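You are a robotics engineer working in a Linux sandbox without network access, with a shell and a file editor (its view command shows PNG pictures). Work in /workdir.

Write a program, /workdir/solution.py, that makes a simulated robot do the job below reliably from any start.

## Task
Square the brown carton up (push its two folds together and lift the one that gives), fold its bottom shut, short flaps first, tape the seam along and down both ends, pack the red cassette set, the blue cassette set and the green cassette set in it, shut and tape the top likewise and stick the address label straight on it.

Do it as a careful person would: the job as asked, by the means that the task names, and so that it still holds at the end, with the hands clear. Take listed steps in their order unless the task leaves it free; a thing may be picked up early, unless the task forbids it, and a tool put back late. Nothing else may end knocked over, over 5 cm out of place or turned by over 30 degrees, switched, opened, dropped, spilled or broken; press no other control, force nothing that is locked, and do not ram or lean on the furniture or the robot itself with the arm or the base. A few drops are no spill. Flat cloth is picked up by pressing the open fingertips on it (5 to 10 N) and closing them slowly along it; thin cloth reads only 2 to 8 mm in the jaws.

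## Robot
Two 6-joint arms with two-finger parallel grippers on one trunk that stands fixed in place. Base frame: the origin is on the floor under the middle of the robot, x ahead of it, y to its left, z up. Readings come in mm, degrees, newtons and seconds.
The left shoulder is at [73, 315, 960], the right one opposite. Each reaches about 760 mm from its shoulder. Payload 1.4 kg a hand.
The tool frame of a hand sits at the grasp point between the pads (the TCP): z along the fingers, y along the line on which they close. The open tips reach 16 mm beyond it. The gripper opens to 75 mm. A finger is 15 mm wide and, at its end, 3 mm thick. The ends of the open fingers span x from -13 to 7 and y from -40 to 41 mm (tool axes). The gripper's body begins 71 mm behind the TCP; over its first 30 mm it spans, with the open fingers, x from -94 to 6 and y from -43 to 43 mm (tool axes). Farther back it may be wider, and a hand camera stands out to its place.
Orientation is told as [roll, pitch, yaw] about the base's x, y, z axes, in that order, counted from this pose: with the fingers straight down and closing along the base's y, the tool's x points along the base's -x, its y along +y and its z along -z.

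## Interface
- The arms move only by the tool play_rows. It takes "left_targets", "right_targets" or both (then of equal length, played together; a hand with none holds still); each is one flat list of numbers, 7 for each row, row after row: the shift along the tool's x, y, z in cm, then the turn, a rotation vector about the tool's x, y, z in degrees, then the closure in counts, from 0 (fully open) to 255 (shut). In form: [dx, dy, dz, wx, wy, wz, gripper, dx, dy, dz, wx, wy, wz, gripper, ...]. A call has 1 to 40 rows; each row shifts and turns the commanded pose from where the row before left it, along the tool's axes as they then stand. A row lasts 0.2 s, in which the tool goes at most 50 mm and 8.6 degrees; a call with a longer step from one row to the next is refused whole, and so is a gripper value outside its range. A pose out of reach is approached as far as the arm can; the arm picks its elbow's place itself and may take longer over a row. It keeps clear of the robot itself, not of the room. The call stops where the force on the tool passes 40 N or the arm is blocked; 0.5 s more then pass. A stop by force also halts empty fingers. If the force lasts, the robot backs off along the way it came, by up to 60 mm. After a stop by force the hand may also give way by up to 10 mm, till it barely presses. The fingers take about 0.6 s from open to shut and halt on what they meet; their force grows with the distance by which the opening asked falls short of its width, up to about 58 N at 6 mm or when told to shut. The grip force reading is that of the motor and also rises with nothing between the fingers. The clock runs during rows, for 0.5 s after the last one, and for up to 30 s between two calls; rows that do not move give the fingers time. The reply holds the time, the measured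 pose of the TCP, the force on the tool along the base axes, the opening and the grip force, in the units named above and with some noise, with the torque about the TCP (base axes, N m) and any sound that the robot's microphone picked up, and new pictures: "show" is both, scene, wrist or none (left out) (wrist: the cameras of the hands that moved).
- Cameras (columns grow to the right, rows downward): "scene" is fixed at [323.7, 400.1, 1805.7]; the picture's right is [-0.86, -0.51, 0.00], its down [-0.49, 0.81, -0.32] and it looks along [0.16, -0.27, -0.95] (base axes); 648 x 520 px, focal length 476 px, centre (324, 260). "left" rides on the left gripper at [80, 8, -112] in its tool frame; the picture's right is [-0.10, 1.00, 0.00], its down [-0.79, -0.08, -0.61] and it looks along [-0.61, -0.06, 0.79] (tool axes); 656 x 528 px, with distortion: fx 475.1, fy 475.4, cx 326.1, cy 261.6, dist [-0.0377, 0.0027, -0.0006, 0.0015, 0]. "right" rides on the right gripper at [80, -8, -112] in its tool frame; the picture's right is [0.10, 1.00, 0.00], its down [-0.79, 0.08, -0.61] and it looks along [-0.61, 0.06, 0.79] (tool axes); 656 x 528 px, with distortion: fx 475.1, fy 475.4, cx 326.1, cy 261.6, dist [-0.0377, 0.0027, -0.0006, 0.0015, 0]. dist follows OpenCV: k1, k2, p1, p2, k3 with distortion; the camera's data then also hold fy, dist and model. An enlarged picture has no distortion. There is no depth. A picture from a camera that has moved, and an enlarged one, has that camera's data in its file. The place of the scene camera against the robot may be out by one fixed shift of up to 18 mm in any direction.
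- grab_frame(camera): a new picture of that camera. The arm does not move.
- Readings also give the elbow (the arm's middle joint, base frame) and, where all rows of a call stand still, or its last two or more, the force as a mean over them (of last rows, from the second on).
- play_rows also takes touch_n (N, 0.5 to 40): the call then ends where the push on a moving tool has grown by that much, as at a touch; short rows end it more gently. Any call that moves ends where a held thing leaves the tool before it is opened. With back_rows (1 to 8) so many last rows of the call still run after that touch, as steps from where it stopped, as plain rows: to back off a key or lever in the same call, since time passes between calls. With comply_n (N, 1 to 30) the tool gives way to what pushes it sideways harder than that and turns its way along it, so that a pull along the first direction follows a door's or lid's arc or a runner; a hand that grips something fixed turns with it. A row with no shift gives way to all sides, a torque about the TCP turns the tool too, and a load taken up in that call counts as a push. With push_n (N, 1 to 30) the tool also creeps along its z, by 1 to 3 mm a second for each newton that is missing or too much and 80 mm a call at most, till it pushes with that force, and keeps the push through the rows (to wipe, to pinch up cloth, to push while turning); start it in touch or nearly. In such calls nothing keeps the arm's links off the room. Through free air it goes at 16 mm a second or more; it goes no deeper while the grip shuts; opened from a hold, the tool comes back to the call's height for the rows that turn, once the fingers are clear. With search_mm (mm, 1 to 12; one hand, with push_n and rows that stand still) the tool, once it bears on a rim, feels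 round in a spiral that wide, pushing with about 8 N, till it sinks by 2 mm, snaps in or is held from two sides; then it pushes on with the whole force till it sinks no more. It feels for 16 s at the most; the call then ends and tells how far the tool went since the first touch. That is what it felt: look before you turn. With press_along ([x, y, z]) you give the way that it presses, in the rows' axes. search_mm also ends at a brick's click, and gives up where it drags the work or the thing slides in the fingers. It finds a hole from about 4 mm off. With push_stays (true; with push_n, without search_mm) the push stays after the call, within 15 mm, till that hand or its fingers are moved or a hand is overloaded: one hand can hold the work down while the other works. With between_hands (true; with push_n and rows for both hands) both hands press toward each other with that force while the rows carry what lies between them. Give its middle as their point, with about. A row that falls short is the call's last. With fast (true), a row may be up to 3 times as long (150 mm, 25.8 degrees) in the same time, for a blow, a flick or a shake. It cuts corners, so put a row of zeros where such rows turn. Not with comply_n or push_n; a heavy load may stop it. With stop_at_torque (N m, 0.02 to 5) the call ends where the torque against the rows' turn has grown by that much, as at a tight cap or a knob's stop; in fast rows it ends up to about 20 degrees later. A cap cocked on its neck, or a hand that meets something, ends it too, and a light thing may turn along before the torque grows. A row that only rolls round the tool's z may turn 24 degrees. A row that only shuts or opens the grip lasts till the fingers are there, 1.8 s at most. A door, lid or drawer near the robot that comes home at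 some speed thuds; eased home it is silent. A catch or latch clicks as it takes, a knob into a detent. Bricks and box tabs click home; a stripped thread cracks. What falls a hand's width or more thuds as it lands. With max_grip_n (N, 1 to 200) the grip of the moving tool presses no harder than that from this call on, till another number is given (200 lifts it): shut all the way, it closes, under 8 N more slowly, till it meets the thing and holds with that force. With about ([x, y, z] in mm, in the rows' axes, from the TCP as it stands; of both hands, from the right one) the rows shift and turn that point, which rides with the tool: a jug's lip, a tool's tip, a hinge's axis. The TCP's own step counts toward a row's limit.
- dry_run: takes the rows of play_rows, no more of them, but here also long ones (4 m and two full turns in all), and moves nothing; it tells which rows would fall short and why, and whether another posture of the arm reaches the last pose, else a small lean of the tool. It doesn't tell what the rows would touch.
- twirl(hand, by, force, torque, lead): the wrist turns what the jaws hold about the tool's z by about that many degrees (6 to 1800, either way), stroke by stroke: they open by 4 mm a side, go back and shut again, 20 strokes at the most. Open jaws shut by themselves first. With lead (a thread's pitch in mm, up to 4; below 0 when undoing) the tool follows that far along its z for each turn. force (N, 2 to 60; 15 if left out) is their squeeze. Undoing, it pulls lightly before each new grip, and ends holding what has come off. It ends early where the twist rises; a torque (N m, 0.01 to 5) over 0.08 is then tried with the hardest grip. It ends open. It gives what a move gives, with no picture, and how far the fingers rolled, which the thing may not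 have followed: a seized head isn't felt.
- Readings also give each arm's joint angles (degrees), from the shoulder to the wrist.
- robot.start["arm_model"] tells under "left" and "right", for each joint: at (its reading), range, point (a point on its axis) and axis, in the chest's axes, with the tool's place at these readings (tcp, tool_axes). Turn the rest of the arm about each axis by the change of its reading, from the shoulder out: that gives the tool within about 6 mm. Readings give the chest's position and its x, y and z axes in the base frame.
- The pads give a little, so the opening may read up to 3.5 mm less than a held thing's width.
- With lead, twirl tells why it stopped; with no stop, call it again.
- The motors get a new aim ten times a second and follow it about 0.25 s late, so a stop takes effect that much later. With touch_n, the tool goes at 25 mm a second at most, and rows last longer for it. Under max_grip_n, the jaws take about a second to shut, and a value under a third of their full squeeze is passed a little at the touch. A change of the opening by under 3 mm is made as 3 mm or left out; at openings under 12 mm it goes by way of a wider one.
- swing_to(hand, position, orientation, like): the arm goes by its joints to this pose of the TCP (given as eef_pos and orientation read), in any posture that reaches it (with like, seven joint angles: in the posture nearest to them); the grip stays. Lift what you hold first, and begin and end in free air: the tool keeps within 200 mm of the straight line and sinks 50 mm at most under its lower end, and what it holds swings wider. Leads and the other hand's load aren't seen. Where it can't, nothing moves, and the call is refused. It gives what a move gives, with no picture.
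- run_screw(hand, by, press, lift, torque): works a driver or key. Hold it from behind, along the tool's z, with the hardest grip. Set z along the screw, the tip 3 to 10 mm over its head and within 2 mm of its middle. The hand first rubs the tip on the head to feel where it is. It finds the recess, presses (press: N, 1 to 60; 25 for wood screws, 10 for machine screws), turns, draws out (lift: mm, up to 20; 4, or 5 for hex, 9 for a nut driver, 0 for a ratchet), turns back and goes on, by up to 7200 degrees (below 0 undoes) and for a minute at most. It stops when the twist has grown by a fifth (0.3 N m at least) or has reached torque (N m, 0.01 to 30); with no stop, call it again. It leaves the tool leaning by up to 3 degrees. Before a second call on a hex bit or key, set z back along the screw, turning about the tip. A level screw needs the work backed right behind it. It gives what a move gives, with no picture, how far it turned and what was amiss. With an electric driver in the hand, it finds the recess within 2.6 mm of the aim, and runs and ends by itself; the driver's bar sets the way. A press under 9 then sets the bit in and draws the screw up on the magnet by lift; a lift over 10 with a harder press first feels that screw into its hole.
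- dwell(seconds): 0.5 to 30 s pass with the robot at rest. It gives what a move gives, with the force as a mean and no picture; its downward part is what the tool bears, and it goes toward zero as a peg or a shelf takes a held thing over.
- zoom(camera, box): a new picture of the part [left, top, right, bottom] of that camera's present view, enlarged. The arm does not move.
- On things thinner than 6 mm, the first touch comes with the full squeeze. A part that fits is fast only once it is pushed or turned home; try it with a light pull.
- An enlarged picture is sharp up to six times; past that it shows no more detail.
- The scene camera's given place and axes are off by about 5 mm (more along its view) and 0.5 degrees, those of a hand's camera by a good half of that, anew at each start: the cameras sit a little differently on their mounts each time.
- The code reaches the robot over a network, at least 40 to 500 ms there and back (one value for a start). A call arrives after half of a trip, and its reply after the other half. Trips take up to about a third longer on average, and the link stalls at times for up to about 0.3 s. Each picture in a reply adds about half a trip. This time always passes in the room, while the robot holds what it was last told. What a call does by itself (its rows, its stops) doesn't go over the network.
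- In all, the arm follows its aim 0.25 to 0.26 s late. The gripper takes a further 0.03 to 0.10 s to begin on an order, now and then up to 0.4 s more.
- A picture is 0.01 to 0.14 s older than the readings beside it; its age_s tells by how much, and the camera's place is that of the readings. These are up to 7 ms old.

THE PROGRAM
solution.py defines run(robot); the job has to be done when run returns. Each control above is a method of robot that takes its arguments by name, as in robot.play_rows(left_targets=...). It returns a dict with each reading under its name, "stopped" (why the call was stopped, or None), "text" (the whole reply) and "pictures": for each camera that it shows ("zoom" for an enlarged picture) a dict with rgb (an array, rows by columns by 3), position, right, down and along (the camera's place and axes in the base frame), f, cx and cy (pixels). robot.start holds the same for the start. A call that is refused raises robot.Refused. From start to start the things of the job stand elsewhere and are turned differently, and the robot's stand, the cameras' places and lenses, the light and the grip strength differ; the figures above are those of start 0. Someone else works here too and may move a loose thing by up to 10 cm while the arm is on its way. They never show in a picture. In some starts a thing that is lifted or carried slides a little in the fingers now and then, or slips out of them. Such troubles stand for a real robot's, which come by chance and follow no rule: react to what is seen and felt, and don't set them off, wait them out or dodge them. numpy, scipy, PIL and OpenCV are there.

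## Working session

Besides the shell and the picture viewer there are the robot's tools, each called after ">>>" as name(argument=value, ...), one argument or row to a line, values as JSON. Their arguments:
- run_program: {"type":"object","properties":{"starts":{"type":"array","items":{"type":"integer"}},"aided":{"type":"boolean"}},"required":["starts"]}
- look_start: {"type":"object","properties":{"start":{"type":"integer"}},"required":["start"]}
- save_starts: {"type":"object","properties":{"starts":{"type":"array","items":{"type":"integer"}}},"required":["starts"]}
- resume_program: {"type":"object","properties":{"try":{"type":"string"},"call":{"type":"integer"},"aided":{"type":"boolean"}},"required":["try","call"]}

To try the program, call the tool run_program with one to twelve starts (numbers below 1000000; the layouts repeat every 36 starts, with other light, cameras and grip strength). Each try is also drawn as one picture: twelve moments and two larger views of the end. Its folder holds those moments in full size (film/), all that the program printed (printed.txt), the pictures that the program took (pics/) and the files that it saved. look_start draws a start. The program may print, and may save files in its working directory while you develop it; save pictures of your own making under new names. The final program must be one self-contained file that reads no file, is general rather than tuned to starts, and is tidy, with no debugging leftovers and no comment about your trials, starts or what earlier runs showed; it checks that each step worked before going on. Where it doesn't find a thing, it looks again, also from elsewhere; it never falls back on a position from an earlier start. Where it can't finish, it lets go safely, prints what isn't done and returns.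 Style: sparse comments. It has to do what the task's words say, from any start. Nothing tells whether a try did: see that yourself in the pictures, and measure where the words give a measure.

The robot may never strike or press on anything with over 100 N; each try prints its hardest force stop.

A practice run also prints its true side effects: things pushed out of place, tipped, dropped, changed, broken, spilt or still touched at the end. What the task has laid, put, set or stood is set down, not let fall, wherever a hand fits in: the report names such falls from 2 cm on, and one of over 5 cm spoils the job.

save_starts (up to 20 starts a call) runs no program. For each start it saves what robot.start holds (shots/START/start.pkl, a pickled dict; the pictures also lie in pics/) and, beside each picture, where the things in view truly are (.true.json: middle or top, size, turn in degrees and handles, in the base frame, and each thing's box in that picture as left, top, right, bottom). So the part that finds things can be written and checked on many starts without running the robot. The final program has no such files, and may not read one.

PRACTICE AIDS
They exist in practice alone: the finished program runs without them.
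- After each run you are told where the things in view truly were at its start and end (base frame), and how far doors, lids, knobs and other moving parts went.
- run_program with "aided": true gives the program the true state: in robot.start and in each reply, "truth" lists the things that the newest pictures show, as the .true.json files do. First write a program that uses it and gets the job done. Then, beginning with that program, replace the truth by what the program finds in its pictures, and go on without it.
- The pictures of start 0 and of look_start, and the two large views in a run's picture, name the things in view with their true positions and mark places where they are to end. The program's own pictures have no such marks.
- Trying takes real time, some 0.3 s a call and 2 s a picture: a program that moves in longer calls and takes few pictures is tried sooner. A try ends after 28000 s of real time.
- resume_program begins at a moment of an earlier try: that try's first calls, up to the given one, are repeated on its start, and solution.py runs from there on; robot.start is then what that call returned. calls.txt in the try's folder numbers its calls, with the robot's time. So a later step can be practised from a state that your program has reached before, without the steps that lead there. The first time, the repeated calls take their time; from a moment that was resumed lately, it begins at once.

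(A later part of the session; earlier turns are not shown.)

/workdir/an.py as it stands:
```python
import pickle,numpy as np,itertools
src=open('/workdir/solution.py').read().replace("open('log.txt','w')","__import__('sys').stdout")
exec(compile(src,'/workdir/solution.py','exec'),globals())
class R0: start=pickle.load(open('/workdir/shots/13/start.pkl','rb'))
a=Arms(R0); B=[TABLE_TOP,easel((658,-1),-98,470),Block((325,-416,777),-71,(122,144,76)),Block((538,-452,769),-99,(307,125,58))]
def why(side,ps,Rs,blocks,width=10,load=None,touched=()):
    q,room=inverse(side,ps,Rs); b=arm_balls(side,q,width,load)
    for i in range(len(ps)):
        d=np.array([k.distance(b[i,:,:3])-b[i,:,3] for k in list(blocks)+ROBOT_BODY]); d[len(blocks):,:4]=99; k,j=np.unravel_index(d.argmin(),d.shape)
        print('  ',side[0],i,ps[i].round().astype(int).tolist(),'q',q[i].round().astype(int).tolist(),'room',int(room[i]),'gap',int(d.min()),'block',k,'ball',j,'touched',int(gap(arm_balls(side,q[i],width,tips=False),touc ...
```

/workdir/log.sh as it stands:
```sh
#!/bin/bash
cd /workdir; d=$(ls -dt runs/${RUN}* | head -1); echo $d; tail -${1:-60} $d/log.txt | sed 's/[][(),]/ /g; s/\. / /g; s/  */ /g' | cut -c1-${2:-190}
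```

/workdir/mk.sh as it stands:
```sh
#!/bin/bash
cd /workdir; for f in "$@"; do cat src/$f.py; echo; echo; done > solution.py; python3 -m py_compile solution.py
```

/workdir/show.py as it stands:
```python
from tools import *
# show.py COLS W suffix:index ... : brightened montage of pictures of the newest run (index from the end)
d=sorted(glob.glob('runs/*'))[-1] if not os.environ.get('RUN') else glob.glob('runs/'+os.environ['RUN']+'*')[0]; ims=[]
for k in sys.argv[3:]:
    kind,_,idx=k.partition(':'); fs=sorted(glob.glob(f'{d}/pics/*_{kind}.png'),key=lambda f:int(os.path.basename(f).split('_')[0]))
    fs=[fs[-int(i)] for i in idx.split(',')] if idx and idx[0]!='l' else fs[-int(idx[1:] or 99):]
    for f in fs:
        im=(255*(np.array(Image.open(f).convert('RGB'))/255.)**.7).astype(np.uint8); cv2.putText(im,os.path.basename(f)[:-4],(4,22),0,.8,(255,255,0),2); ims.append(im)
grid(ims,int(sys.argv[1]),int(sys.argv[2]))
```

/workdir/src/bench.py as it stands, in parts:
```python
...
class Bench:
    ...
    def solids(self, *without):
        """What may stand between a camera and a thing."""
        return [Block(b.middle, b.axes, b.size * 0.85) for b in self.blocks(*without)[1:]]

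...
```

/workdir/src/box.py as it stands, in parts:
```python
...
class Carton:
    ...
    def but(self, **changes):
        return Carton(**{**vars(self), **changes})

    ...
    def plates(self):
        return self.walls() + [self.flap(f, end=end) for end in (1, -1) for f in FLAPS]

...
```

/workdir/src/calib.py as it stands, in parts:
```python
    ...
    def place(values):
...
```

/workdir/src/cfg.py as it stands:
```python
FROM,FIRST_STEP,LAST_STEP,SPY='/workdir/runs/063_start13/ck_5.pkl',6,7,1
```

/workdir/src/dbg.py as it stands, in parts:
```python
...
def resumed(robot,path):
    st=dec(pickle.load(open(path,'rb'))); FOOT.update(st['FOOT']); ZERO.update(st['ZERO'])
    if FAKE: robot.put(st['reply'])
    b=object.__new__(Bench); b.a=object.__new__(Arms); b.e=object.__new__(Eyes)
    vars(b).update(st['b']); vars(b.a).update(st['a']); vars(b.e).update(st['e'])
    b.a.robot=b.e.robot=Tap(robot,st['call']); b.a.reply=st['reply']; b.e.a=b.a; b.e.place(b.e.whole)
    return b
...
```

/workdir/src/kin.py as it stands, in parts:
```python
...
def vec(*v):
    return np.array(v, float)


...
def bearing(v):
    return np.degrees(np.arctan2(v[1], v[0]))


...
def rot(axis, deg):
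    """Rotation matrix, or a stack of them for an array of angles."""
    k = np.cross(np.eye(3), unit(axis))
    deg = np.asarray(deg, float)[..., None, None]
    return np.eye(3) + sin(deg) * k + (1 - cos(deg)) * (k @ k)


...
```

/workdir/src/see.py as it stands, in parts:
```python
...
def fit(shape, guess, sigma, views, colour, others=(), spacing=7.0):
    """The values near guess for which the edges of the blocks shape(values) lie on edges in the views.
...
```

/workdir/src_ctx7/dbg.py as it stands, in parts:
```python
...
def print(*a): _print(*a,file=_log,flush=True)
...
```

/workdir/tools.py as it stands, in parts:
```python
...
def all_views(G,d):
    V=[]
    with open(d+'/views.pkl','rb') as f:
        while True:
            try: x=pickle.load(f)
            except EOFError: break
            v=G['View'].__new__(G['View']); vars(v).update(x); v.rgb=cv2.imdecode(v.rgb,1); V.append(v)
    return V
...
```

```bash
cd /workdir && RUN=067 ./log.sh 70 190 | sed 's/Bb:90 Fb:90 Lb:90 Rb:90//' | tail -n +9 | cut -c1-170
```

```text
 #287 first W 87.2 Bb:49 Lb:103 Rb:103 Ft:2 472 -50.5 859 -40.0 90 l -2 0 -9 2 0 3 2.8 r -6 2 -1 2 0 4 74.9 
 #291 first W 87.2 Bb:76 Lb:88 Rb:89 Ft:2 472.5 -52 859 -40.0 90 l -1 0 -10 0 1 3 2.8 r 1 1 2 0 0 -1 74.9 
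second 5.0 0.37 -0.64 -0.67 -0.87 -0.5 0 -0.33 0.58 -0.74 
 #295 second 29 W 88.0 Bb:38 Fb:10 Lb:83 Rb:88 Bt:3 482.5 -40 859 -38.0 90 l -12 -18 -9 5 6 0 2.8 r 19 16 11 -5 -7 1 0.0 
 left moved -1.8 5.6 -0.1 right off 1.3 -10.1 -5.6 F 0.3 -8.4 0.7 -0.1 7.2 0.2 
 #297 second 49 W 88.2 Bb:39 Fb:11 Lb:83 Rb:88 Bt:3 487 -32.5 859 -36.0 90 l -11 -20 -8 5 6 0 2.8 r 23 19 11 -4 -7 2 0.0 
 left moved -4.4 10.6 -0.9 right off -0.5 -23.2 -11.2 F 1.3 -8 1.8 0.4 7.8 -0.1 
 #299 second 68 W 88.2 Bb:40 Fb:12 Lb:84 Rb:88 Bt:3 490.5 -26.5 859 -35.0 90 l -12 -21 -8 4 7 1 2.8 r 24 20 10 -5 -9 4 0.0 
 left moved -5.7 15.4 -0.9 right off -2.4 -33.1 -15.1 F 1.5 -10 4 -1.6 7.3 0.7 
 #301 second 86 W 88.3 Bb:42 Fb:12 Lb:84 Rb:88 Bt:4 Ft:-6 495.5 -15.5 859 -33.0 90 l -12 -25 -7 7 9 0 2.8 r 17 11 -1 -7 -11 17 0.0 
 left moved -9.6 22.3 -2 right off -4.2 -30.1 -8.6 F 2.1 -12.8 17.2 -0.8 11.1 0.5 
 #303 second W 88.3 Bb:42 Fb:12 Lb:84 Rb:88 Bt:4 Ft:-7 496 -15 859 -33.0 90 l -12 -26 -7 7 7 0 2.8 r 16 11 -1 -7 -11 16 0.0 
 seen 460.4 -46.6 859 -47.7 88.2 89.2 90.8 39.2 40.4 | W 88.1 Bb:41 Fb:2 Lb:84 Rb:88 470 -39.5 859 -47.0 90 
== checkpoint 6 call 322 t 472.8 cpu 5.1
>> 7 tape the bottom
gun 524 -459 -99.7 527.5 -460.2 -98.5 
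 call 331 heard: thud
STOP 488.4 stopped in row 6 right hand : the held thing left the tool; the commanded pose is now the measured one
gun 527.5 -460.2 -98.5 None
Traceback most recent call last :
 File "solution.py" line 2171 in run
 note '>>' i name ; step b ; save b i 
 ~~~~^^^
 File "solution.py" line 2026 in tape
 grip = take_gun b 
 File "solution.py" line 1859 in take_gun
 b.set_gun b.search 'tape gun' lambda views: gun_again b views p 'right' if pose is None else pose 
 ~~~~~~~~^^^^^^^^^^^^^^^^^^^^^^^^^^^^^^^^^^^^^^^^^^^^^^^^^^^^^^^^^^^^^
 File "solution.py" line 1156 in search
 raise Trouble f'the {name} is not to be seen' 
<run_path>.Trouble: the tape gun is not to be seen
```

```bash
cd /workdir && RUN=067 python3 show.py 3 520 right:6,5,4,3 zoom:4,1; grep -v "^$" runs/067_start13/calls.txt | sed -n '325,336p'
```

```text
325 480.7 s grab_frame
326 480.9 s zoom
327 482.3 s play_rows
328 483.7 s play_rows
329 484.9 s play_rows
330 486.3 s play_rows
331 488.4 s play_rows
332 489.7 s play_rows
333 490.7 s play_rows
334 491.7 s play_rows
335 492.8 s dwell
336 492.9 s grab_frame
```

View /tmp/m.png

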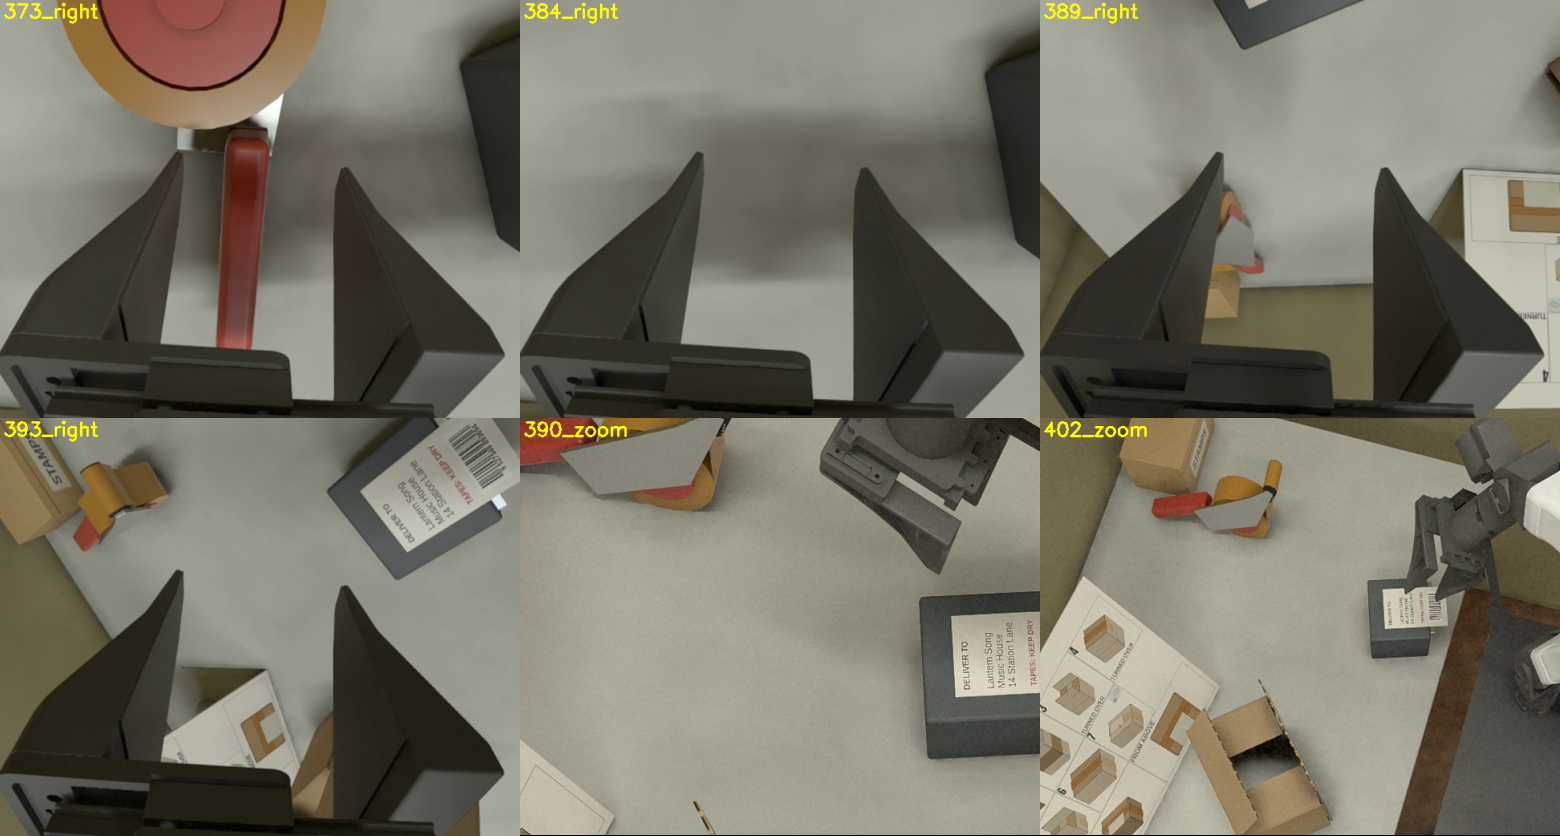

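```bash
cd /workdir && grep -l "left the tool" runs/*/*.txt; grep -h -B3 -A3 "left the tool" runs/0[0-5]*/log.txt runs/0[0-5]*/printed.txt | cut -c1-200 | head -50; grep -c "pick\|^take" runs/05[2-9]*/log.txt runs/06[0-3]*/log.txt | tr '\n' ' '
```

```text
runs/052_start13/log.txt
runs/052_start4/log.txt
runs/067_start13/log.txt
STOP 160.6  1114.0] left joints allow a turn about the tool's z of: [100.0, -150.0] chest position: [0.1, -0.1, 960.0] chest axes: [[1.0, 0.0, -0.0001], [0.0, 1.0, 0.0001], [0.0001, -0.0001, 1.0]] hea
STOP 182.6 7 right_grasp_force: 57.3 right_joint angles: [-2.9, 54.5, 0.0, 53.1, 74.7, 105.2, -83.7] right_elbow: [295.1, -312.1, 1113.1] left joints allow a turn about the tool's z of: [0.0, -90.0] c
--
STOP 115.3 , 1070.9] left joints allow a turn about the tool's z of: [50.0, -180.0] chest position: [0.3, -0.4, 960.0] chest axes: [[1.0, 0.0, -0.0001], [0.0, 1.0, 0.0001], [0.0001, -0.0001, 1.0]] hea
runs/052_start13/log.txt:0 runs/052_start4/log.txt:0 runs/052_start5/log.txt:0 runs/053_start13/log.txt:0 runs/053_start2/log.txt:0 runs/053_start24/log.txt:0 runs/053_start7/log.txt:0 runs/054_start13/log.txt:0 runs/055_start13/log.txt:0 runs/056_start13/log.txt:0 runs/057_start1/log.txt:0 runs/057_start2/log.txt:0 runs/057_start22/log.txt:0 runs/057_start33/log.txt:0 runs/057_start4/log.txt:0 runs/057_start6/log.txt:0 runs/057_start7/log.txt:0 runs/057_start8/log.txt:0 runs/058_start13/log.txt:1 runs/059_start13/log.txt:3 runs/060_start13/log.txt:3 runs/061_start13/log.txt:0 runs/062_start13/log.txt:0 runs/063_start13/log.txt:0 
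```

```bash
cd /workdir && for s in 13 4 5; do echo == $s; cut -c1-170 runs/052_start$s/log.txt | head -30; done; grep -o "heard.*" runs/052_start{13,4}/log.txt | cut -c1-260; sed -n '/^def run/,$p' runs/052_start13/solution.py | head -40 | cut -c1-200
```

```text
== 13
STOP 160.6  1114.0] left joints allow a turn about the tool's z of: [100.0, -150.0] chest position: [0.1, -0.1, 960.0] chest axes: [[1.0, 0.0, -0.0001], [0.0, 1.0, 0.0001
STOP 182.6 7 right_grasp_force: 57.3 right_joint angles: [-2.9, 54.5, 0.0, 53.1, 74.7, 105.2, -83.7] right_elbow: [295.1, -312.1, 1113.1] left joints allow a turn about t
== 4
STOP 115.3 , 1070.9] left joints allow a turn about the tool's z of: [50.0, -180.0] chest position: [0.3, -0.4, 960.0] chest axes: [[1.0, 0.0, -0.0001], [0.0, 1.0, 0.0001
== 5
runs/052_start13/log.txt:heard: thud stopped in row 7 (left hand): the held thing left the tool; the commanded pose is now the measured one
runs/052_start4/log.txt:heard: thud stopped in row 6 (left hand): the held thing left the tool; the commanded pose is now the measured one
def run(robot):
    a=Arms(robot); low=Block((600,0,740),0,(1200,2400,170)); leaf=Block((850,0,870),0,(500,900,290))
    T=robot.start.get('truth') or [dict(name='cassette set',centre=[334,405,776],yaw=-81),dict(name='red tape gun',centre=[538,-452,769],yaw=-99)]
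    for s in SIDES: a.park(s,[low,leaf])
    T=T+(robot.grab_frame(camera='scene').get('truth') or [])
    best=None
    for t in T:
        if t['name']=='cassette set':
            for s in(1,-1):
                R=rot(Z,t['yaw'])@frame(-Z,Y*s); p=vec(*t['centre'])+Z*15; room=min(inverse('left',p,R)[1],inverse('left',p+Z*120,R)[1])
                if best is None or room>best[0]: best=room,p,R
    _,p,R=best; a.closure['left']=50; a.travel('left',p+Z*90,R,[low]); a.move('left',p,speed=15); a.grip('left',0,max_grip_n=50); a.shift('left',Z*120)
    a.load['left']=np.array([[0,0,15,68.]])
    t=[t for t in T if t['name']=='red tape gun'][0]
    gun=(vec(*t['centre'])+rot(Z,t['yaw'])@vec(142,-51,0),rot(Z,t['yaw'])); g=gun_grip(178,18,-1); p,R=holding(gun,g)
    a.closure['right']=70; a.travel('right',p+Z*90,R,[low]); a.move('right',p,speed=15); a.grip('right',0,max_grip_n=200); take_up_gun(a,g); a.shift('right',Z*110,speed=10)
    rng=np.random.default_rng(int(abs(t['centre'][0]))); out=[]
    for s,count in(('left',48),('right',40)):
        n=0
        while n<count:
            p=vec(rng.uniform(230,600),-SIGN[s]*rng.uniform(-100,450),rng.uniform(880,1150)); R=hand(rng.uniform(-50,130)*SIGN[s],rng.uniform(0,100),rng.uniform(-110,110))
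            if a.score(s,p[None,None],R[None,None],30,[low,leaf],load=a.load[s])[0]<11: continue
            if n and np.abs(inverse(s,p,R)[0]-a.posture(s)).max()>100: continue
            try: a.travel(s,p,R,[low,leaf],speed=46,turn=8)
            except Trouble: continue
            a.play({s:[a.aim[s]]*2},show='scene'); n+=1
            tr=[t for t in a.reply.get('truth',[]) if t['name']==('cassette set' if s=='left' else 'red tape gun') and t['centre'][2]>800]
            out.append((s,a.pose(s),a.command[s],tr,a.force(s),a.reply[s+'_wrist_torque'],a.joints(s)))
        a.travel(s,*forward(s,vec(-40,-5,88,45,90,0))[:2],[low,leaf])
    pickle.dump(out,open('flex.pkl','wb'))
```

```bash
cd /workdir && cat > t9.py <<'EOF'
from an import *
import tools,time
for run,true in (('064',(33,39)),('065',(24,9)),('066',(38,30)),('067',(41,2))):
    b=resumed(R0,f'/workdir/runs/{run}_start13/ck_6.pkl'); n=_T[0].n
    V=[b.e.place(v) for v in tools.all_views(globals(),f'/workdir/runs/{run}_start13') if v.n<=n][-3:]
    box=b.box; others=b.solids('carton')
    model=lambda k: box.but(middle=vec(*k[:2], box.middle[2]), axes=rot(Z, k[2]) @ box.axes, shear=k[3], folds=k[4:])
    print(run,true,[v.source for v in V],box.middle,bearing(box.axes[:,0]))
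    for f,loose in (((85,85,39,44),8),((85,85,39,20),8),((85,85,39,0),8),((85,85,20,10),8),((85,85,25,25),16),((50,50,0,0),8)):
        t=time.time(); k,s,l=fit(lambda k:model(k).plates(),(*box.middle[:2],0,90,*f),(8,8,5,1,3,3,loose,loose),V,'card',others,10)
        print('   ',f,k.round(),round(s,2),l,round(time.time()-t,1))
EOF
OMP_NUM_THREADS=1 python3 t9.py
```

```text
Traceback (most recent call last):
  File "/workdir/t9.py", line 4, in <module>
    b=resumed(R0,f'/workdir/runs/{run}_start13/ck_6.pkl'); n=_T[0].n
                                                             ^^
NameError: name '_T' is not defined
```

```bash
cd /workdir && echo "__all__=[k for k in globals() if not k.startswith('__')]" >> an.py && OMP_NUM_THREADS=1 python3 t9.py
```

```text
064 (33, 39) ['left', 'right', 'scene'] [478.7 -25.3 859. ] -30.534441757263906
    (85, 85, 39, 44) [479. -25.   0.  89.  84.  86.  34.  40.] 0.76 3470 0.6
    (85, 85, 39, 20) [479. -25.   0.  89.  84.  86.  34.  40.] 0.76 3480 0.5
    (85, 85, 39, 0) [478. -25.  -0.  89.  84.  86.  34.   6.] 0.62 3630 0.6
    (85, 85, 20, 10) [479. -25.   0.  89.  84.  86.  34.  24.] 0.69 3560 0.5
    (85, 85, 25, 25) [479. -25.   0.  89.  84.  86.  34.  40.] 0.76 3460 0.5
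    (50, 50, 0, 0) [479. -26.  -0.  89.  54.  53.   1.   5.] 0.6 3600 0.6
065 (24, 9) ['left', 'right', 'scene'] [410.  -28.4 859. ] -40.231735205812605
    (85, 85, 39, 44) [410. -28.  -0.  89.  83.  86.  20.  55.] 0.69 2920 0.5
    (85, 85, 39, 20) [411. -28.   0.  90.  82.  86.  21.  10.] 0.77 3320 0.5
    (85, 85, 39, 0) [411. -28.   0.  90.  82.  86.  21.  10.] 0.76 3310 0.5
    (85, 85, 20, 10) [411. -28.   0.  90.  82.  86.  21.  10.] 0.77 3310 0.5
    (85, 85, 25, 25) [411. -28.   0.  90.  82.  86.  21.  10.] 0.76 3310 0.5
    (50, 50, 0, 0) [411. -29.   0.  89.  55.  55.   1.  10.] 0.61 3290 0.6
066 (38, 30) ['left', 'right', 'scene'] [464.9 -55.1 859. ] -41.738973654849964
    (85, 85, 39, 44) [465. -55.  -0.  89.  84.  86.  38.  31.] 0.73 3370 0.6
    (85, 85, 39, 20) [465. -55.   0.  89.  84.  87.  38.  31.] 0.72 3370 0.5
    (85, 85, 39, 0) [465. -55.  -0.  89.  84.  86.  38.  31.] 0.73 3300 0.5
    (85, 85, 20, 10) [465. -55.   0.  89.  84.  86.  38.  31.] 0.72 3370 0.6
    (85, 85, 25, 25) [465. -55.  -0.  89.  84.  87.  38.  31.] 0.72 3370 0.6
    (50, 50, 0, 0) [465. -55.   0.  88.  54.  53.   3.  31.] 0.72 3170 0.6
067 (41, 2) ['left', 'right', 'scene'] [460.4 -46.6 859. ] -47.68563269053566
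    (85, 85, 39, 44) [460. -46.  -0.  89.  87.  87.  37.  40.] 0.65 3430 0.6
    (85, 85, 39, 20) [459. -46.  -0.  88.  86.  86.  37.   7.] 0.72 3550 0.6
    (85, 85, 39, 0) [459. -46.  -0.  88.  86.  86.  37.   7.] 0.72 3550 0.6
    (85, 85, 20, 10) [459. -46.  -0.  88.  86.  87.  37.   7.] 0.72 3550 0.5
    (85, 85, 25, 25) [459. -46.  -0.  88.  86.  87.  37.   7.] 0.71 3550 0.5
    (50, 50, 0, 0) [459. -46.  -0.  88.  52.  54.   4.   8.] 0.59 3520 0.6
```

```bash
cd /workdir && ls && wc -l src/*.py && cat mk3.sh && cat log.sh
```

```text
__pycache__
a1.py
an.py
c0.py
c1.py
c10.py
c11.py
c2.py
c3.py
c4.py
c5.py
c6.py
c7.py
c8.py
c9.py
cal1.py
cal13.pkl
cal2.pkl
cal24.pkl
cal7.pkl
crop.py
d1.py
d2.py
d3.py
d4.py
dry.pkl
ex.py
fake.py
flex.pkl
g1.py
g2.py
g3.py
k1.py
l1.py
last.sh
lay.py
lays.py
log.sh
log.txt
mk.sh
mk2.sh
mk3.sh
mont.py
pics
res.py
runs
shots
show.py
solution.py
src
src_ctx5
src_ctx7
start0
t1.py
t2.py
t3.py
t4.py
t5.py
t6.py
t7.py
t8.py
t9.py
tab.py
tables.pkl
tools.py
top.py
    83 src/bench.py
    65 src/box.py
   102 src/calib.py
    57 src/cam.py
    81 src/carry.py
     1 src/cfg.py
    87 src/dbg.py
    95 src/erect.py
   119 src/eyes.py
    76 src/find.py
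   285 src/flat.py
   158 src/kin.py
     0 src/label.py
    25 src/main.py
   296 src/motion.py
     0 src/pack.py
     1 src/res.py
   133 src/see.py
   127 src/shut.py
   140 src/shut_ctx10.py
    94 src/shut_old.py
    89 src/space.py
   228 src/steps.py
   235 src/tape.py
    24 src/tape_old.py
    24 src/turn.py
    11 src/x0.py
    30 src/x1.py
     5 src/x10.py
    16 src/x2.py
    23 src/x3.py
    16 src/x4.py
    37 src/x5.py
    50 src/x6.py
    30 src/x7.py
    20 src/x8.py
    22 src/x9.py
    31 src/x_basic.py
  2916 total
#!/bin/bash
# mk3.sh LAST_STEP [RUN CKPT [extra part]] : dev build; prints the call to resume from
cd /workdir; P="kin space cam calib box see find motion eyes bench carry flat erect shut tape turn pack label main dbg"
for p in $P; do touch src/$p.py; done
if [ -n "$2" ] && [ "$2" != - ]; then f=$(ls -d /workdir/runs/$2*| head -1)/ck_$3.pkl; n=${FIRST:-$(( ${3//[!0-9]/} + 1 ))}; python3 -c "import pickle;print('resume','$f',pickle.load(open('$f','rb'))['call'])"; echo "FROM,FIRST_STEP,LAST_STEP,SPY='$f',$n,$1,${SPY:-1}" > src/cfg.py
else echo "FROM,FIRST_STEP,LAST_STEP,SPY=None,0,$1,${SPY:-1}" > src/cfg.py; fi
./mk.sh $P cfg $4
#!/bin/bash
cd /workdir; d=$(ls -dt runs/${RUN}* | head -1); echo $d; tail -${1:-60} $d/log.txt | sed 's/[][(),]/ /g; s/\. / /g; s/  */ /g' | cut -c1-${2:-190}
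```

```bash
cd /workdir && cat src/shut.py
```

```text
CREASE = 160.0, 390.0
FAR, NEAR, FIRST, SECOND = FLAPS
FAR_FINGER = vec(0, -39, 16)


def poke(box, flap, angles, radius, along):
    """Where a fingertip bears on a flap at these angles, and the force that it takes."""
    angles = np.asarray(angles, float)
    push = -box.flap_axes(flap, angles)[..., 0] * (CREASE[flap[0]] / radius * np.clip(angles / 15, 0, 1))[:, None]
    return box.on_flap(flap, angles, radius, along, 4), push


def tip_path(side, tips, forces, Rs, at=TIP):
    return [braced(side, t - R @ at, R, f, at) for t, f, R in zip(tips, forces, np.broadcast_to(Rs, (len(tips), 3, 3)))]


def tip_plan(a, side, tips, Rs, blocks, touched, width=0, at=TIP, other=False):
    Rs = repeated(Rs, len(tips)) if Rs.ndim == 3 else Rs
    ps = tips - Rs @ at
    return a.score(side, ps, Rs, width, blocks, touched, other), ps, Rs


def pinch_plan(a, side, box, flap, angles, grips, blocks):
    """The best way to pinch a flap and turn it through these angles: score, positions and axes."""
    along, radius, lean, roll = np.array(list(itertools.product(*grips, (90, -90))), float).T[..., None]
    ps = box.on_flap(flap, angles, radius, along)
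    Rs = box.flap_axes(flap, angles) @ rot(X, 180 - lean) @ rot(Z, roll)
    around = blocks + [box.flap(f) for f in FLAPS if f != flap]
    score = np.minimum(a.score(side, ps[:, ::2], Rs[:, ::2], 6, around, [box.body(False)], False),
                       a.score(side, *approach(ps, Rs), 36, around + [box.body(False)], other=False))
    return best_path((score, ps, Rs))


def parts(b):
    """The things on the table, with the carton as its body and its four flaps."""
    return b.blocks('carton') + [b.box.body(False)] + [b.box.flap(f) for f in FLAPS]


def pinch(b, side, p, R):
    b.a.closure[side] = counts(36)
    b.a.reach(side, p - R[:, 2] * 60, R, parts(b))
    b.a.move(side, p, R, speed=15)
    b.a.grip(side, 0, max_grip_n=30)


def unpinch(a, side, p, R):
    a.move(side, p, R, speed=8)
    a.grip(side, 22)
    a.shift(side, -R[:, 2] * 60, speed=15)


def bearing_down(side, ps, Rs):
    return [braced(side, p, R, -Z * 2, np.zeros(3)) for p, R in zip(ps, Rs)]


def straddle_plan(a, box, blocks):
    """The open left hand leads the near short flap down; the open right hand follows on the far one and spans both."""
    length, across = box.axes.T[:2]
    lead = vec(-12, 0, 8, 15, 22, 30, 38, 45, 52, 60, 70, 80, 90, 100, 100, 100, 100)
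    trail = vec(-12, 0, 9, 18, 27, 35, 42, 47, 51, 55, 58, 60, 62, 65, 76, 87, 97)
    ways = {'left': (*poke(box, NEAR, lead, np.interp(lead, (0, 60), (58, 42)), 0), frame(length * sin(54) - Z * cos(54), across), TIP),
            'right': (*poke(box, FAR, trail, 62.5, -25), rot(length, np.interp(trail, (0, 97), (35, 17))) @ frame(-Z, -length), FAR_FINGER)}
    around = blocks + [box.flap(f) for f in LONG]
    score = min(tip_plan(a, s, tips, np.broadcast_to(Rs, (1, len(tips), 3, 3)), around, [], 75, at)[0][0] for s, (tips, _, Rs, at) in ways.items())
    return score, {s: tip_path(s, *way) for s, way in ways.items()}


def first_plan(a, box, blocks):
    angles = np.linspace(box.folds[2], 76, 13)
    return pinch_plan(a, 'left', box.but(folds=(95, 95, *box.folds[2:])), FIRST, angles, ((75, 82, 88), (42, 50, 56), (60, 70, 80)), blocks)


def shut(b):
    """Pushes both short flaps flat, traps them under one long flap and folds the other in."""
    a, box, blocks = b.a, b.box, b.blocks('carton')
    length, across = box.axes.T[:2]
    score, paths = straddle_plan(a, box, blocks)
    note('straddle', score, paths['left'][0][1].T @ box.axes)
    a.closure = dict.fromkeys(SIDES, 0)
    a.travel_both({s: (path[0][0] - path[0][1][:, 2] * 50, path[0][1]) for s, path in paths.items()}, parts(b))
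    a.play({s: glide(a.aim[s], path[0], 15) for s, path in paths.items()})
    a.play(paths)
    for _ in range(4):
        off = (a.point('right') - box.middle) @ length + 1
        note('right', (a.point('right') - box.middle) @ box.axes, 'left', (a.point('left') - box.middle) @ box.axes)
        if abs(off) < 2:
            break
        a.shift('right', -length * off, speed=4)
    spy(b, 'straddled')
    a.shift('left', Z * 15 - length * 15, speed=8)
    a.shift('left', Z * 10 - length * 50)
    spy(b, 'left off')
    b.set_box(box.but(folds=(97, 97, *box.folds[2:])))
    score, ps, Rs = first_plan(a, box, blocks)
    note('first', score, (ps[0] - box.middle) @ box.axes, Rs[0].T @ box.axes)
    pinch(b, 'left', ps[0], Rs[0])
    path = bearing_down('left', ps, Rs)
    a.play({'left': path[:9]})
    spy(b, 'first')
    a.shift('right', Z * 25 - across * 3, speed=8)
    a.shift('right', Z * 75 - across * 15)
    a.play({'left': path[9:] + path[-1:] * 35})
    spy(b, 'first')
    a.play({'left': path[:5:-1]})
    b.set_box(box.but(folds=(90, 90, 38, box.folds[3])))
    angles = vec(-18, -8, 0, 7, 15, 22, 30, 40, 50, 60, 69, 78, 86) + min(0, box.folds[3]) * np.linspace(1, 0, 13)
    tips, forces = poke(box, SECOND, angles, 60, -62)
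    leans = hands(bearing(across) + vec(0, 15, 30), (30, 42), (0,))
    score, _, axes = best_path(tip_plan(a, 'right', tips, leans, blocks, [box.flap(SECOND, angles), box.body(False)], other=True))
    note('second', score, axes[0].T @ box.axes)
    pushing = tip_path('right', tips, forces, axes)
    a.closure['right'] = 255
    a.travel('right', *pushing[0], parts(b))
    holding_back = [braced('left', ps[6], Rs[6], -Z * 2 - f * (0.85, 0.85, 0), np.zeros(3)) for f in forces]
    start = a.pose('left')[0]
    for i, j in ((0, 7), (7, 9), (9, 11), (11, 13)):
        a.play({'right': pushing[i:j], 'left': holding_back[i:j]})
        spy(b, 'second %d' % angles[j - 1])
        note('     left moved', (a.pose('left')[0] - start) @ box.axes, 'right off', (a.point('right') - tips[j - 1]) @ box.axes, 'F', a.force('right') @ box.axes, a.force('left') @ box.axes)
    a.play({'right': pushing[-1:] * 15})
    spy(b, 'second')
    a.play({'right': list(zip(tips - axes @ TIP, axes))[:3:-1], 'left': path[6:7]})
    unpinch(a, 'left', ps[6], Rs[6])
    a.shift('right', Z * 40 - across * 20)
    b.set_box(box.but(folds=(85, 85, 39, 44)))
    if min(b.see_box((8, 5, 1, 8)).folds[2:]) < 28:
        raise Trouble('the long flaps do not stay folded')
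```

```bash
cd /workdir && cat src/motion.py
```

```text
class Trouble(Exception):
    """A step did not work."""


def glide(a, b, speed=30.0, turn=6.0, about=None, steps=None):
    """Poses along the straight way from pose a to pose b; about is the tool point that goes straight."""
    about = np.zeros(3) if about is None else about
    w = rotvec(a[1].T @ b[1])
    pa, pb = a[0] + a[1] @ about, b[0] + b[1] @ about
    far = max(np.linalg.norm(pb - pa), np.linalg.norm(b[0] - a[0]))
    n = steps or int(max(1, np.ceil(far / speed), np.ceil(np.linalg.norm(w) / turn)))
    path = []
    for t in np.arange(1, n + 1) / n:
        R = a[1] @ from_rotvec(w * t)
        path.append((pa + (pb - pa) * t - R @ about, R))
    return path


def repeated(Rs, count):
    return np.repeat(Rs[:, None], count, 1)


def counts(width):
    return int(np.clip(255 * (1 - width / 75), 0, 255))


class Arms:
    """Keeps the commanded poses of both hands and plays paths on them."""

    def __init__(self, robot):
        self.robot = robot
        self.reply = robot.start
        self.trim = {s: np.zeros(6) for s in SIDES}
        self.weight = {s: None for s in SIDES}
        self.aim = {s: self.pose(s) for s in SIDES}
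        self.command = {s: self.told(s) for s in SIDES}
        self.closure = {s: 0 if self.opening(s) > 70 else 255 for s in SIDES}
        self.load = {s: None for s in SIDES}
        self.random = np.random.default_rng(0)
        self.heard = []

    def resume(self):
        """Takes the hands' aims from where they are."""
        self.aim = {s: self.pose(s) for s in SIDES}

    def told(self, side):
        return np.array(self.reply[side + '_eef_pos']), from_rpy(self.reply[side + '_orientation'])

    def joints(self, side):
        """The true angles of the joints."""
        q = read_joints(side, *self.told(side)) + ZERO[side]
        return q + droop(side, q, self.weight[side])

    def pose(self, side):
        return forward(side, self.joints(side))[:2]

    def opening(self, side):
        return self.reply[side + '_opening']

    def force(self, side):
        return np.array(self.reply.get(side + '_mean force', self.reply[side + '_wrist_force']))

    def borne(self, side, p, R, *closure):
        """The pose to ask for so that the hand with its load comes to (p, R)."""
        q = inverse(side, p, R)[0]
        sag = 0 if self.weight[side] is None else yielding(side, q, *self.weight[side])
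        return *read_pose(side, q - droop(side, q, self.weight[side]) - ZERO[side] + sag + self.trim[side]), *closure

    def rows(self, side, path):
        p0, R0 = self.command[side]
        rows = []
        for p, R, *closure in path:
            if closure:
                self.closure[side] = closure[0]
            rows += [*(R0.T @ (p - p0) / 10), *rotvec(R0.T @ R), self.closure[side]]
            p0, R0 = p, R
        return [float(v) for v in rows]

    def refine(self, paths):
        """Splits the steps that are too long for one row."""
        fine, last = {s: [] for s in paths}, dict(self.command)
        for row in zip(*paths.values()):
            steps = max(len(glide(last[s], pose, 48, 8.3)) for s, pose in zip(paths, row))
            for s, pose in zip(paths, row):
                fine[s] += glide(last[s], pose, steps=steps)[:-1] + [pose]
                last[s] = pose
        return fine

    def play(self, paths, **options):
        """Plays {side: poses} together; returns why it stopped early, or None."""
        count = max(len(p) for p in paths.values())
        paths = {s: list(p) + [p[-1] if p else self.aim[s]] * (count - len(p)) for s, p in paths.items()}
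        fine = self.refine({s: [self.borne(s, *pose) for pose in p] for s, p in paths.items()})
        self.heard = []
        for first in range(0, len(next(iter(fine.values()))), 40):
            part = {s: p[first:first + 40] for s, p in fine.items()}
            targets = {s + '_targets': self.rows(s, p) for s, p in part.items()}
            self.reply = self.robot.play_rows(**targets, **options)
            self.heard += re.findall(r'\w+', ' '.join(re.findall('heard:(.*)', self.reply['text'])))
            short = re.findall(r'short by ([\d.]+) mm and ([\d.]+) degrees', self.reply['text'])
            stopped = self.reply['stopped'] or (any(float(far) > 6 or float(turn) > 3 for far, turn in short) and 'out of reach')
            for s, p in part.items():
                self.command[s] = self.told(s) if stopped else p[-1][:2]
                self.aim[s] = self.pose(s) if stopped else paths[s][-1][:2]
            if self.reply['stopped']:
                self.command = {s: self.told(s) for s in SIDES}
            if 'out of reach' in self.reply['text']: note('REACH', self.reply['text'].partition('out of reach')[2][:260].replace('\n', ' '))
            if stopped:
                note('STOP', self.reply['time'], self.reply['stopped'])
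                return stopped
        return None

    def follow(self, side, path, **options):
        """Plays a path through free air, and makes up for it if the arm then stands off its aim."""
        self.trim[side] = np.zeros(6)
        stopped = self.play({side: path}, **options)
        if not stopped and np.abs(self.posture(side) - self.joints(side)).max() > (1.6 if self.weight[side] is None else 4):
            note('resync', side, self.posture(side) - self.joints(side))
            self.command[side] = self.borne(side, *self.pose(side))
            stopped = self.play({side: path[-1:] * 2})
        return stopped

    def level(self, side):
        """In free air: trims the joints until they read as they are meant to."""
        for _ in range(2):
            self.trim[side] = self.trim[side] + self.posture(side) - self.joints(side)
            self.play({side: [self.aim[side]] * 2})

    def move(self, side, p, R=None, speed=30.0, turn=6.0, about=None, rest=0, **options):
        goal = (np.array(p, float), self.aim[side][1] if R is None else R)
        return self.play({side: glide(self.aim[side], goal, speed, turn, about) + [goal] * rest}, **options)

    def shift(self, side, d, **options):
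        return self.move(side, self.aim[side][0] + d, **options)

    def grip(self, side, width, **options):
        self.closure[side] = counts(width)
        self.play({side: [self.aim[side]]}, **options)
        return self.opening(side)

    def hold(self, side, balls, weight=0.0, at=None):
        """Notes what the hand carries: balls round it, and its weight and where that acts, in the tool's axes."""
        self.load[side], self.weight[side] = balls, (Z * weight, at) if weight else None

    def posture(self, side):
        return inverse(side, *self.aim[side])[0]

    def width(self, side):
        return max(self.opening(side), 75 * (1 - self.closure[side] / 255))

    def balls(self, side):
        return arm_balls(side, self.posture(side), self.width(side), self.load[side])

    def clearance(self, side, q, blocks, other=True):
        balls = arm_balls(side, q, self.width(side), self.load[side])
        clear = np.minimum(gap(balls, blocks), gap(balls[..., 4:, :], ROBOT_BODY))
        return np.minimum(clear, gap_between(balls, self.balls(OTHER[side]))) if other else clear

    def route(self, side, goal, blocks, margin=25.0):
        """Postures from here to the goal between which the joints can turn evenly without a knock."""
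        start = self.posture(side)
        ends = np.clip(self.clearance(side, np.array([start, goal]), blocks) - 3, -50, margin)
        tcp = forward(side, np.array([start, goal]))[0]

        def free(a, b):
            q = np.linspace(a, b, int(np.abs(a - b).max() / 2.5) + 2)
            p = forward(side, q)[0]
            need = np.minimum(margin, (ends + 0.2 * norm(p[:, None] - tcp)).min(-1))
            return (self.clearance(side, q, blocks) >= need).all()

        if free(start, goal):
            return [start, goal]
        trees = [[start]], [[goal]]
        for pose, tree in zip((self.aim[side], forward(side, goal)), trees):
            for d in (Z * 60, Z * 150, pose[1][:, 2] * -80, pose[1][:, 2] * -80 + Z * 80):
                q, room = inverse(side, pose[0] + d, pose[1])
                if room > 1 and free(tree[0][0], q):
                    tree.append([tree[0][0], q])
        pairs = sorted(itertools.product(*trees), key=lambda t: len(t[0]) + len(t[1]))
        for a, b in pairs:
            if free(a[-1], b[-1]):
                return a + b[::-1]
        for attempt in range(400):
            q = (start + goal) / 2 + vec(0, -20, -10, 0, 0, 0) + self.random.normal(0, 12 + attempt / 10, 6)
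            q = np.clip(q, LIMITS[:, 0] + 8, LIMITS[:, 1] - 8)
            q[2] = max(q[2], 35)
            if self.clearance(side, q, blocks) < margin or norm(inverse(side, *forward(side, q)[:2])[0] - q) > 1:
                continue
            reached = []
            for tree in trees:
                branch = next((b for b in tree[:12] if free(b[-1], q)), None)
                if branch is not None:
                    reached.append(branch)
                    tree.append(branch + [q])
            if len(reached) == 2:
                return reached[0] + [q] + reached[1][::-1]
        raise Trouble(f'no free way for the {side} arm')

    def travel_path(self, side, p, R, blocks, speed=42.0, turn=7.5, margin=25.0):
        goal, room = inverse(side, np.array(p, float), R)
        if room < 0 or self.clearance(side, goal, blocks) < -3:
            raise Trouble(f'the {side} arm cannot get to its place')
        stops = self.route(side, goal, blocks, margin)
        q = np.concatenate([np.linspace(a, b, 60) for a, b in zip(stops, stops[1:])])
        ps, Rs, _ = forward(side, q)
        cost = np.maximum.reduce([norm(np.diff(ps, axis=0)) / speed, np.abs(np.diff(q, axis=0)).max(-1) / 12,
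                                  norm(rotvec(np.swapaxes(Rs[:-1], 1, 2) @ Rs[1:])) / turn])
        cost = np.concatenate([[0], np.cumsum(cost + 1e-6)])
        at = np.linspace(0, cost[-1], int(cost[-1]) + 2)[1:]
        at = np.insert(at, -1, at[-1] - 0.3 * at[0])
        return list(zip(*forward(side, np.column_stack([np.interp(at, cost, j) for j in q.T]))[:2]))

    def travel(self, side, p, R, blocks, speed=42.0, turn=7.5, margin=25.0, **options):
        return self.follow(side, self.travel_path(side, p, R, blocks, speed, turn, margin), **options)

    def reach(self, side, p, R, blocks):
        """Travels to a pose, with the other arm parked if it is in the way."""
        try:
            path = self.travel_path(side, p, R, blocks)
        except Trouble:
            self.park(OTHER[side], blocks)
            path = self.travel_path(side, p, R, blocks)
        return self.follow(side, path)

    def score(self, side, p, R, width, blocks, touched=(), other=True, load=None):
        """How good paths (last but one axis of p) are: joint room and clearance, capped where ample."""
        q, room = inverse(side, p, R)
        score = np.minimum(room.min(-1), 15) - 30 * (np.abs(np.diff(q, axis=-2)) > 120).any((-1, -2))
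        for part in np.array_split(np.flatnonzero(score > 0), 1 + room.size // 400):
            balls = arm_balls(side, q[part], width, load)
            clear = np.minimum(gap(balls, blocks), gap(balls[..., 4:, :], ROBOT_BODY))
            clear = np.minimum(clear, gap(arm_balls(side, q[part], width, tips=False), touched) + 6)
            if other:
                clear = np.minimum(clear, gap_between(balls, self.balls(OTHER[side])) - 4)
            score[part] = np.minimum(score[part], clear.min(-1) * 0.75)
        return score

    def pair(self, plans, widths=(0, 0), count=30):
        """Of each hand's (scores, positions, axes), the best two paths on which the arms stay apart, and their score."""
        tops = [np.argsort(-plans[s][0])[:count] for s in SIDES]
        moments = np.unique(np.linspace(0, plans['left'][1].shape[1] - 1, 7).astype(int))
        left, right = (arm_balls(s, inverse(s, *(x[top][:, moments] for x in plans[s][1:]))[0], width)
                       for s, top, width in zip(SIDES, tops, widths))
        apart = np.array([gap_between(balls, right).min(-1) for balls in left])
        scores = [plans[s][0][top] for s, top in zip(SIDES, tops)]
        total = np.minimum(np.minimum.outer(*scores), (apart - 6) / 2)
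        best = np.unravel_index(np.argmax(total + 0.05 * np.add.outer(*scores)), total.shape)
        return total[best], {s: (plans[s][1][top[i]], plans[s][2][top[i]]) for s, top, i in zip(SIDES, tops, best)}

    def lag(self, side, at=TIP):
        (p, R), (aim, axes) = self.pose(side), self.aim[side]
        return aim + axes @ at - p - R @ at

    def feel(self, side, way, far, step=5.0, at=TIP):
        """Creeps along way until the tool's point at stays behind; returns where that point is, or None."""
        free = self.lag(side, at) @ way
        for _ in range(int(np.ceil(far / step))):
            self.shift(side, way * step, speed=step / 2)
            if self.reply['stopped'] or self.lag(side, at) @ way - free > 2.5:
                p, R = self.pose(side)
                return p + R @ at
        return None

    def park(self, side, blocks):
        self.travel(side, *forward(side, vec(-40, -5, 88, 75, 90, 0))[:2], blocks)

    def point(self, side, at=TIP):
        p, R = self.pose(side)
        return p + R @ at

    def settle(self, side, goal, at=TIP, within=0.8, mask=1.0):
        """Corrects the command until the tool's point at reads as goal."""
        for _ in range(4):
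            miss = (goal - self.point(side, at)) * mask
            if norm(miss) < within:
                break
            self.shift(side, miss * min(1.0, 8 / norm(miss)), speed=4)

    def travel_both(self, goals, blocks):
        """Brings both hands to their goals, one after the other, in an order that leaves room."""
        for first in (*SIDES, None):
            if first is None:
                first = 'left'
                self.park('right', blocks)
            home = self.aim[first]
            try:
                path = self.travel_path(first, *goals[first], blocks)
                self.aim[first] = goals[first]
                self.travel_path(OTHER[first], *goals[OTHER[first]], blocks)
            except Trouble:
                continue
            finally:
                self.aim[first] = home
            self.follow(first, path)
            return self.travel(OTHER[first], *goals[OTHER[first]], blocks)
        raise Trouble('the arms cannot both get to their places')
```

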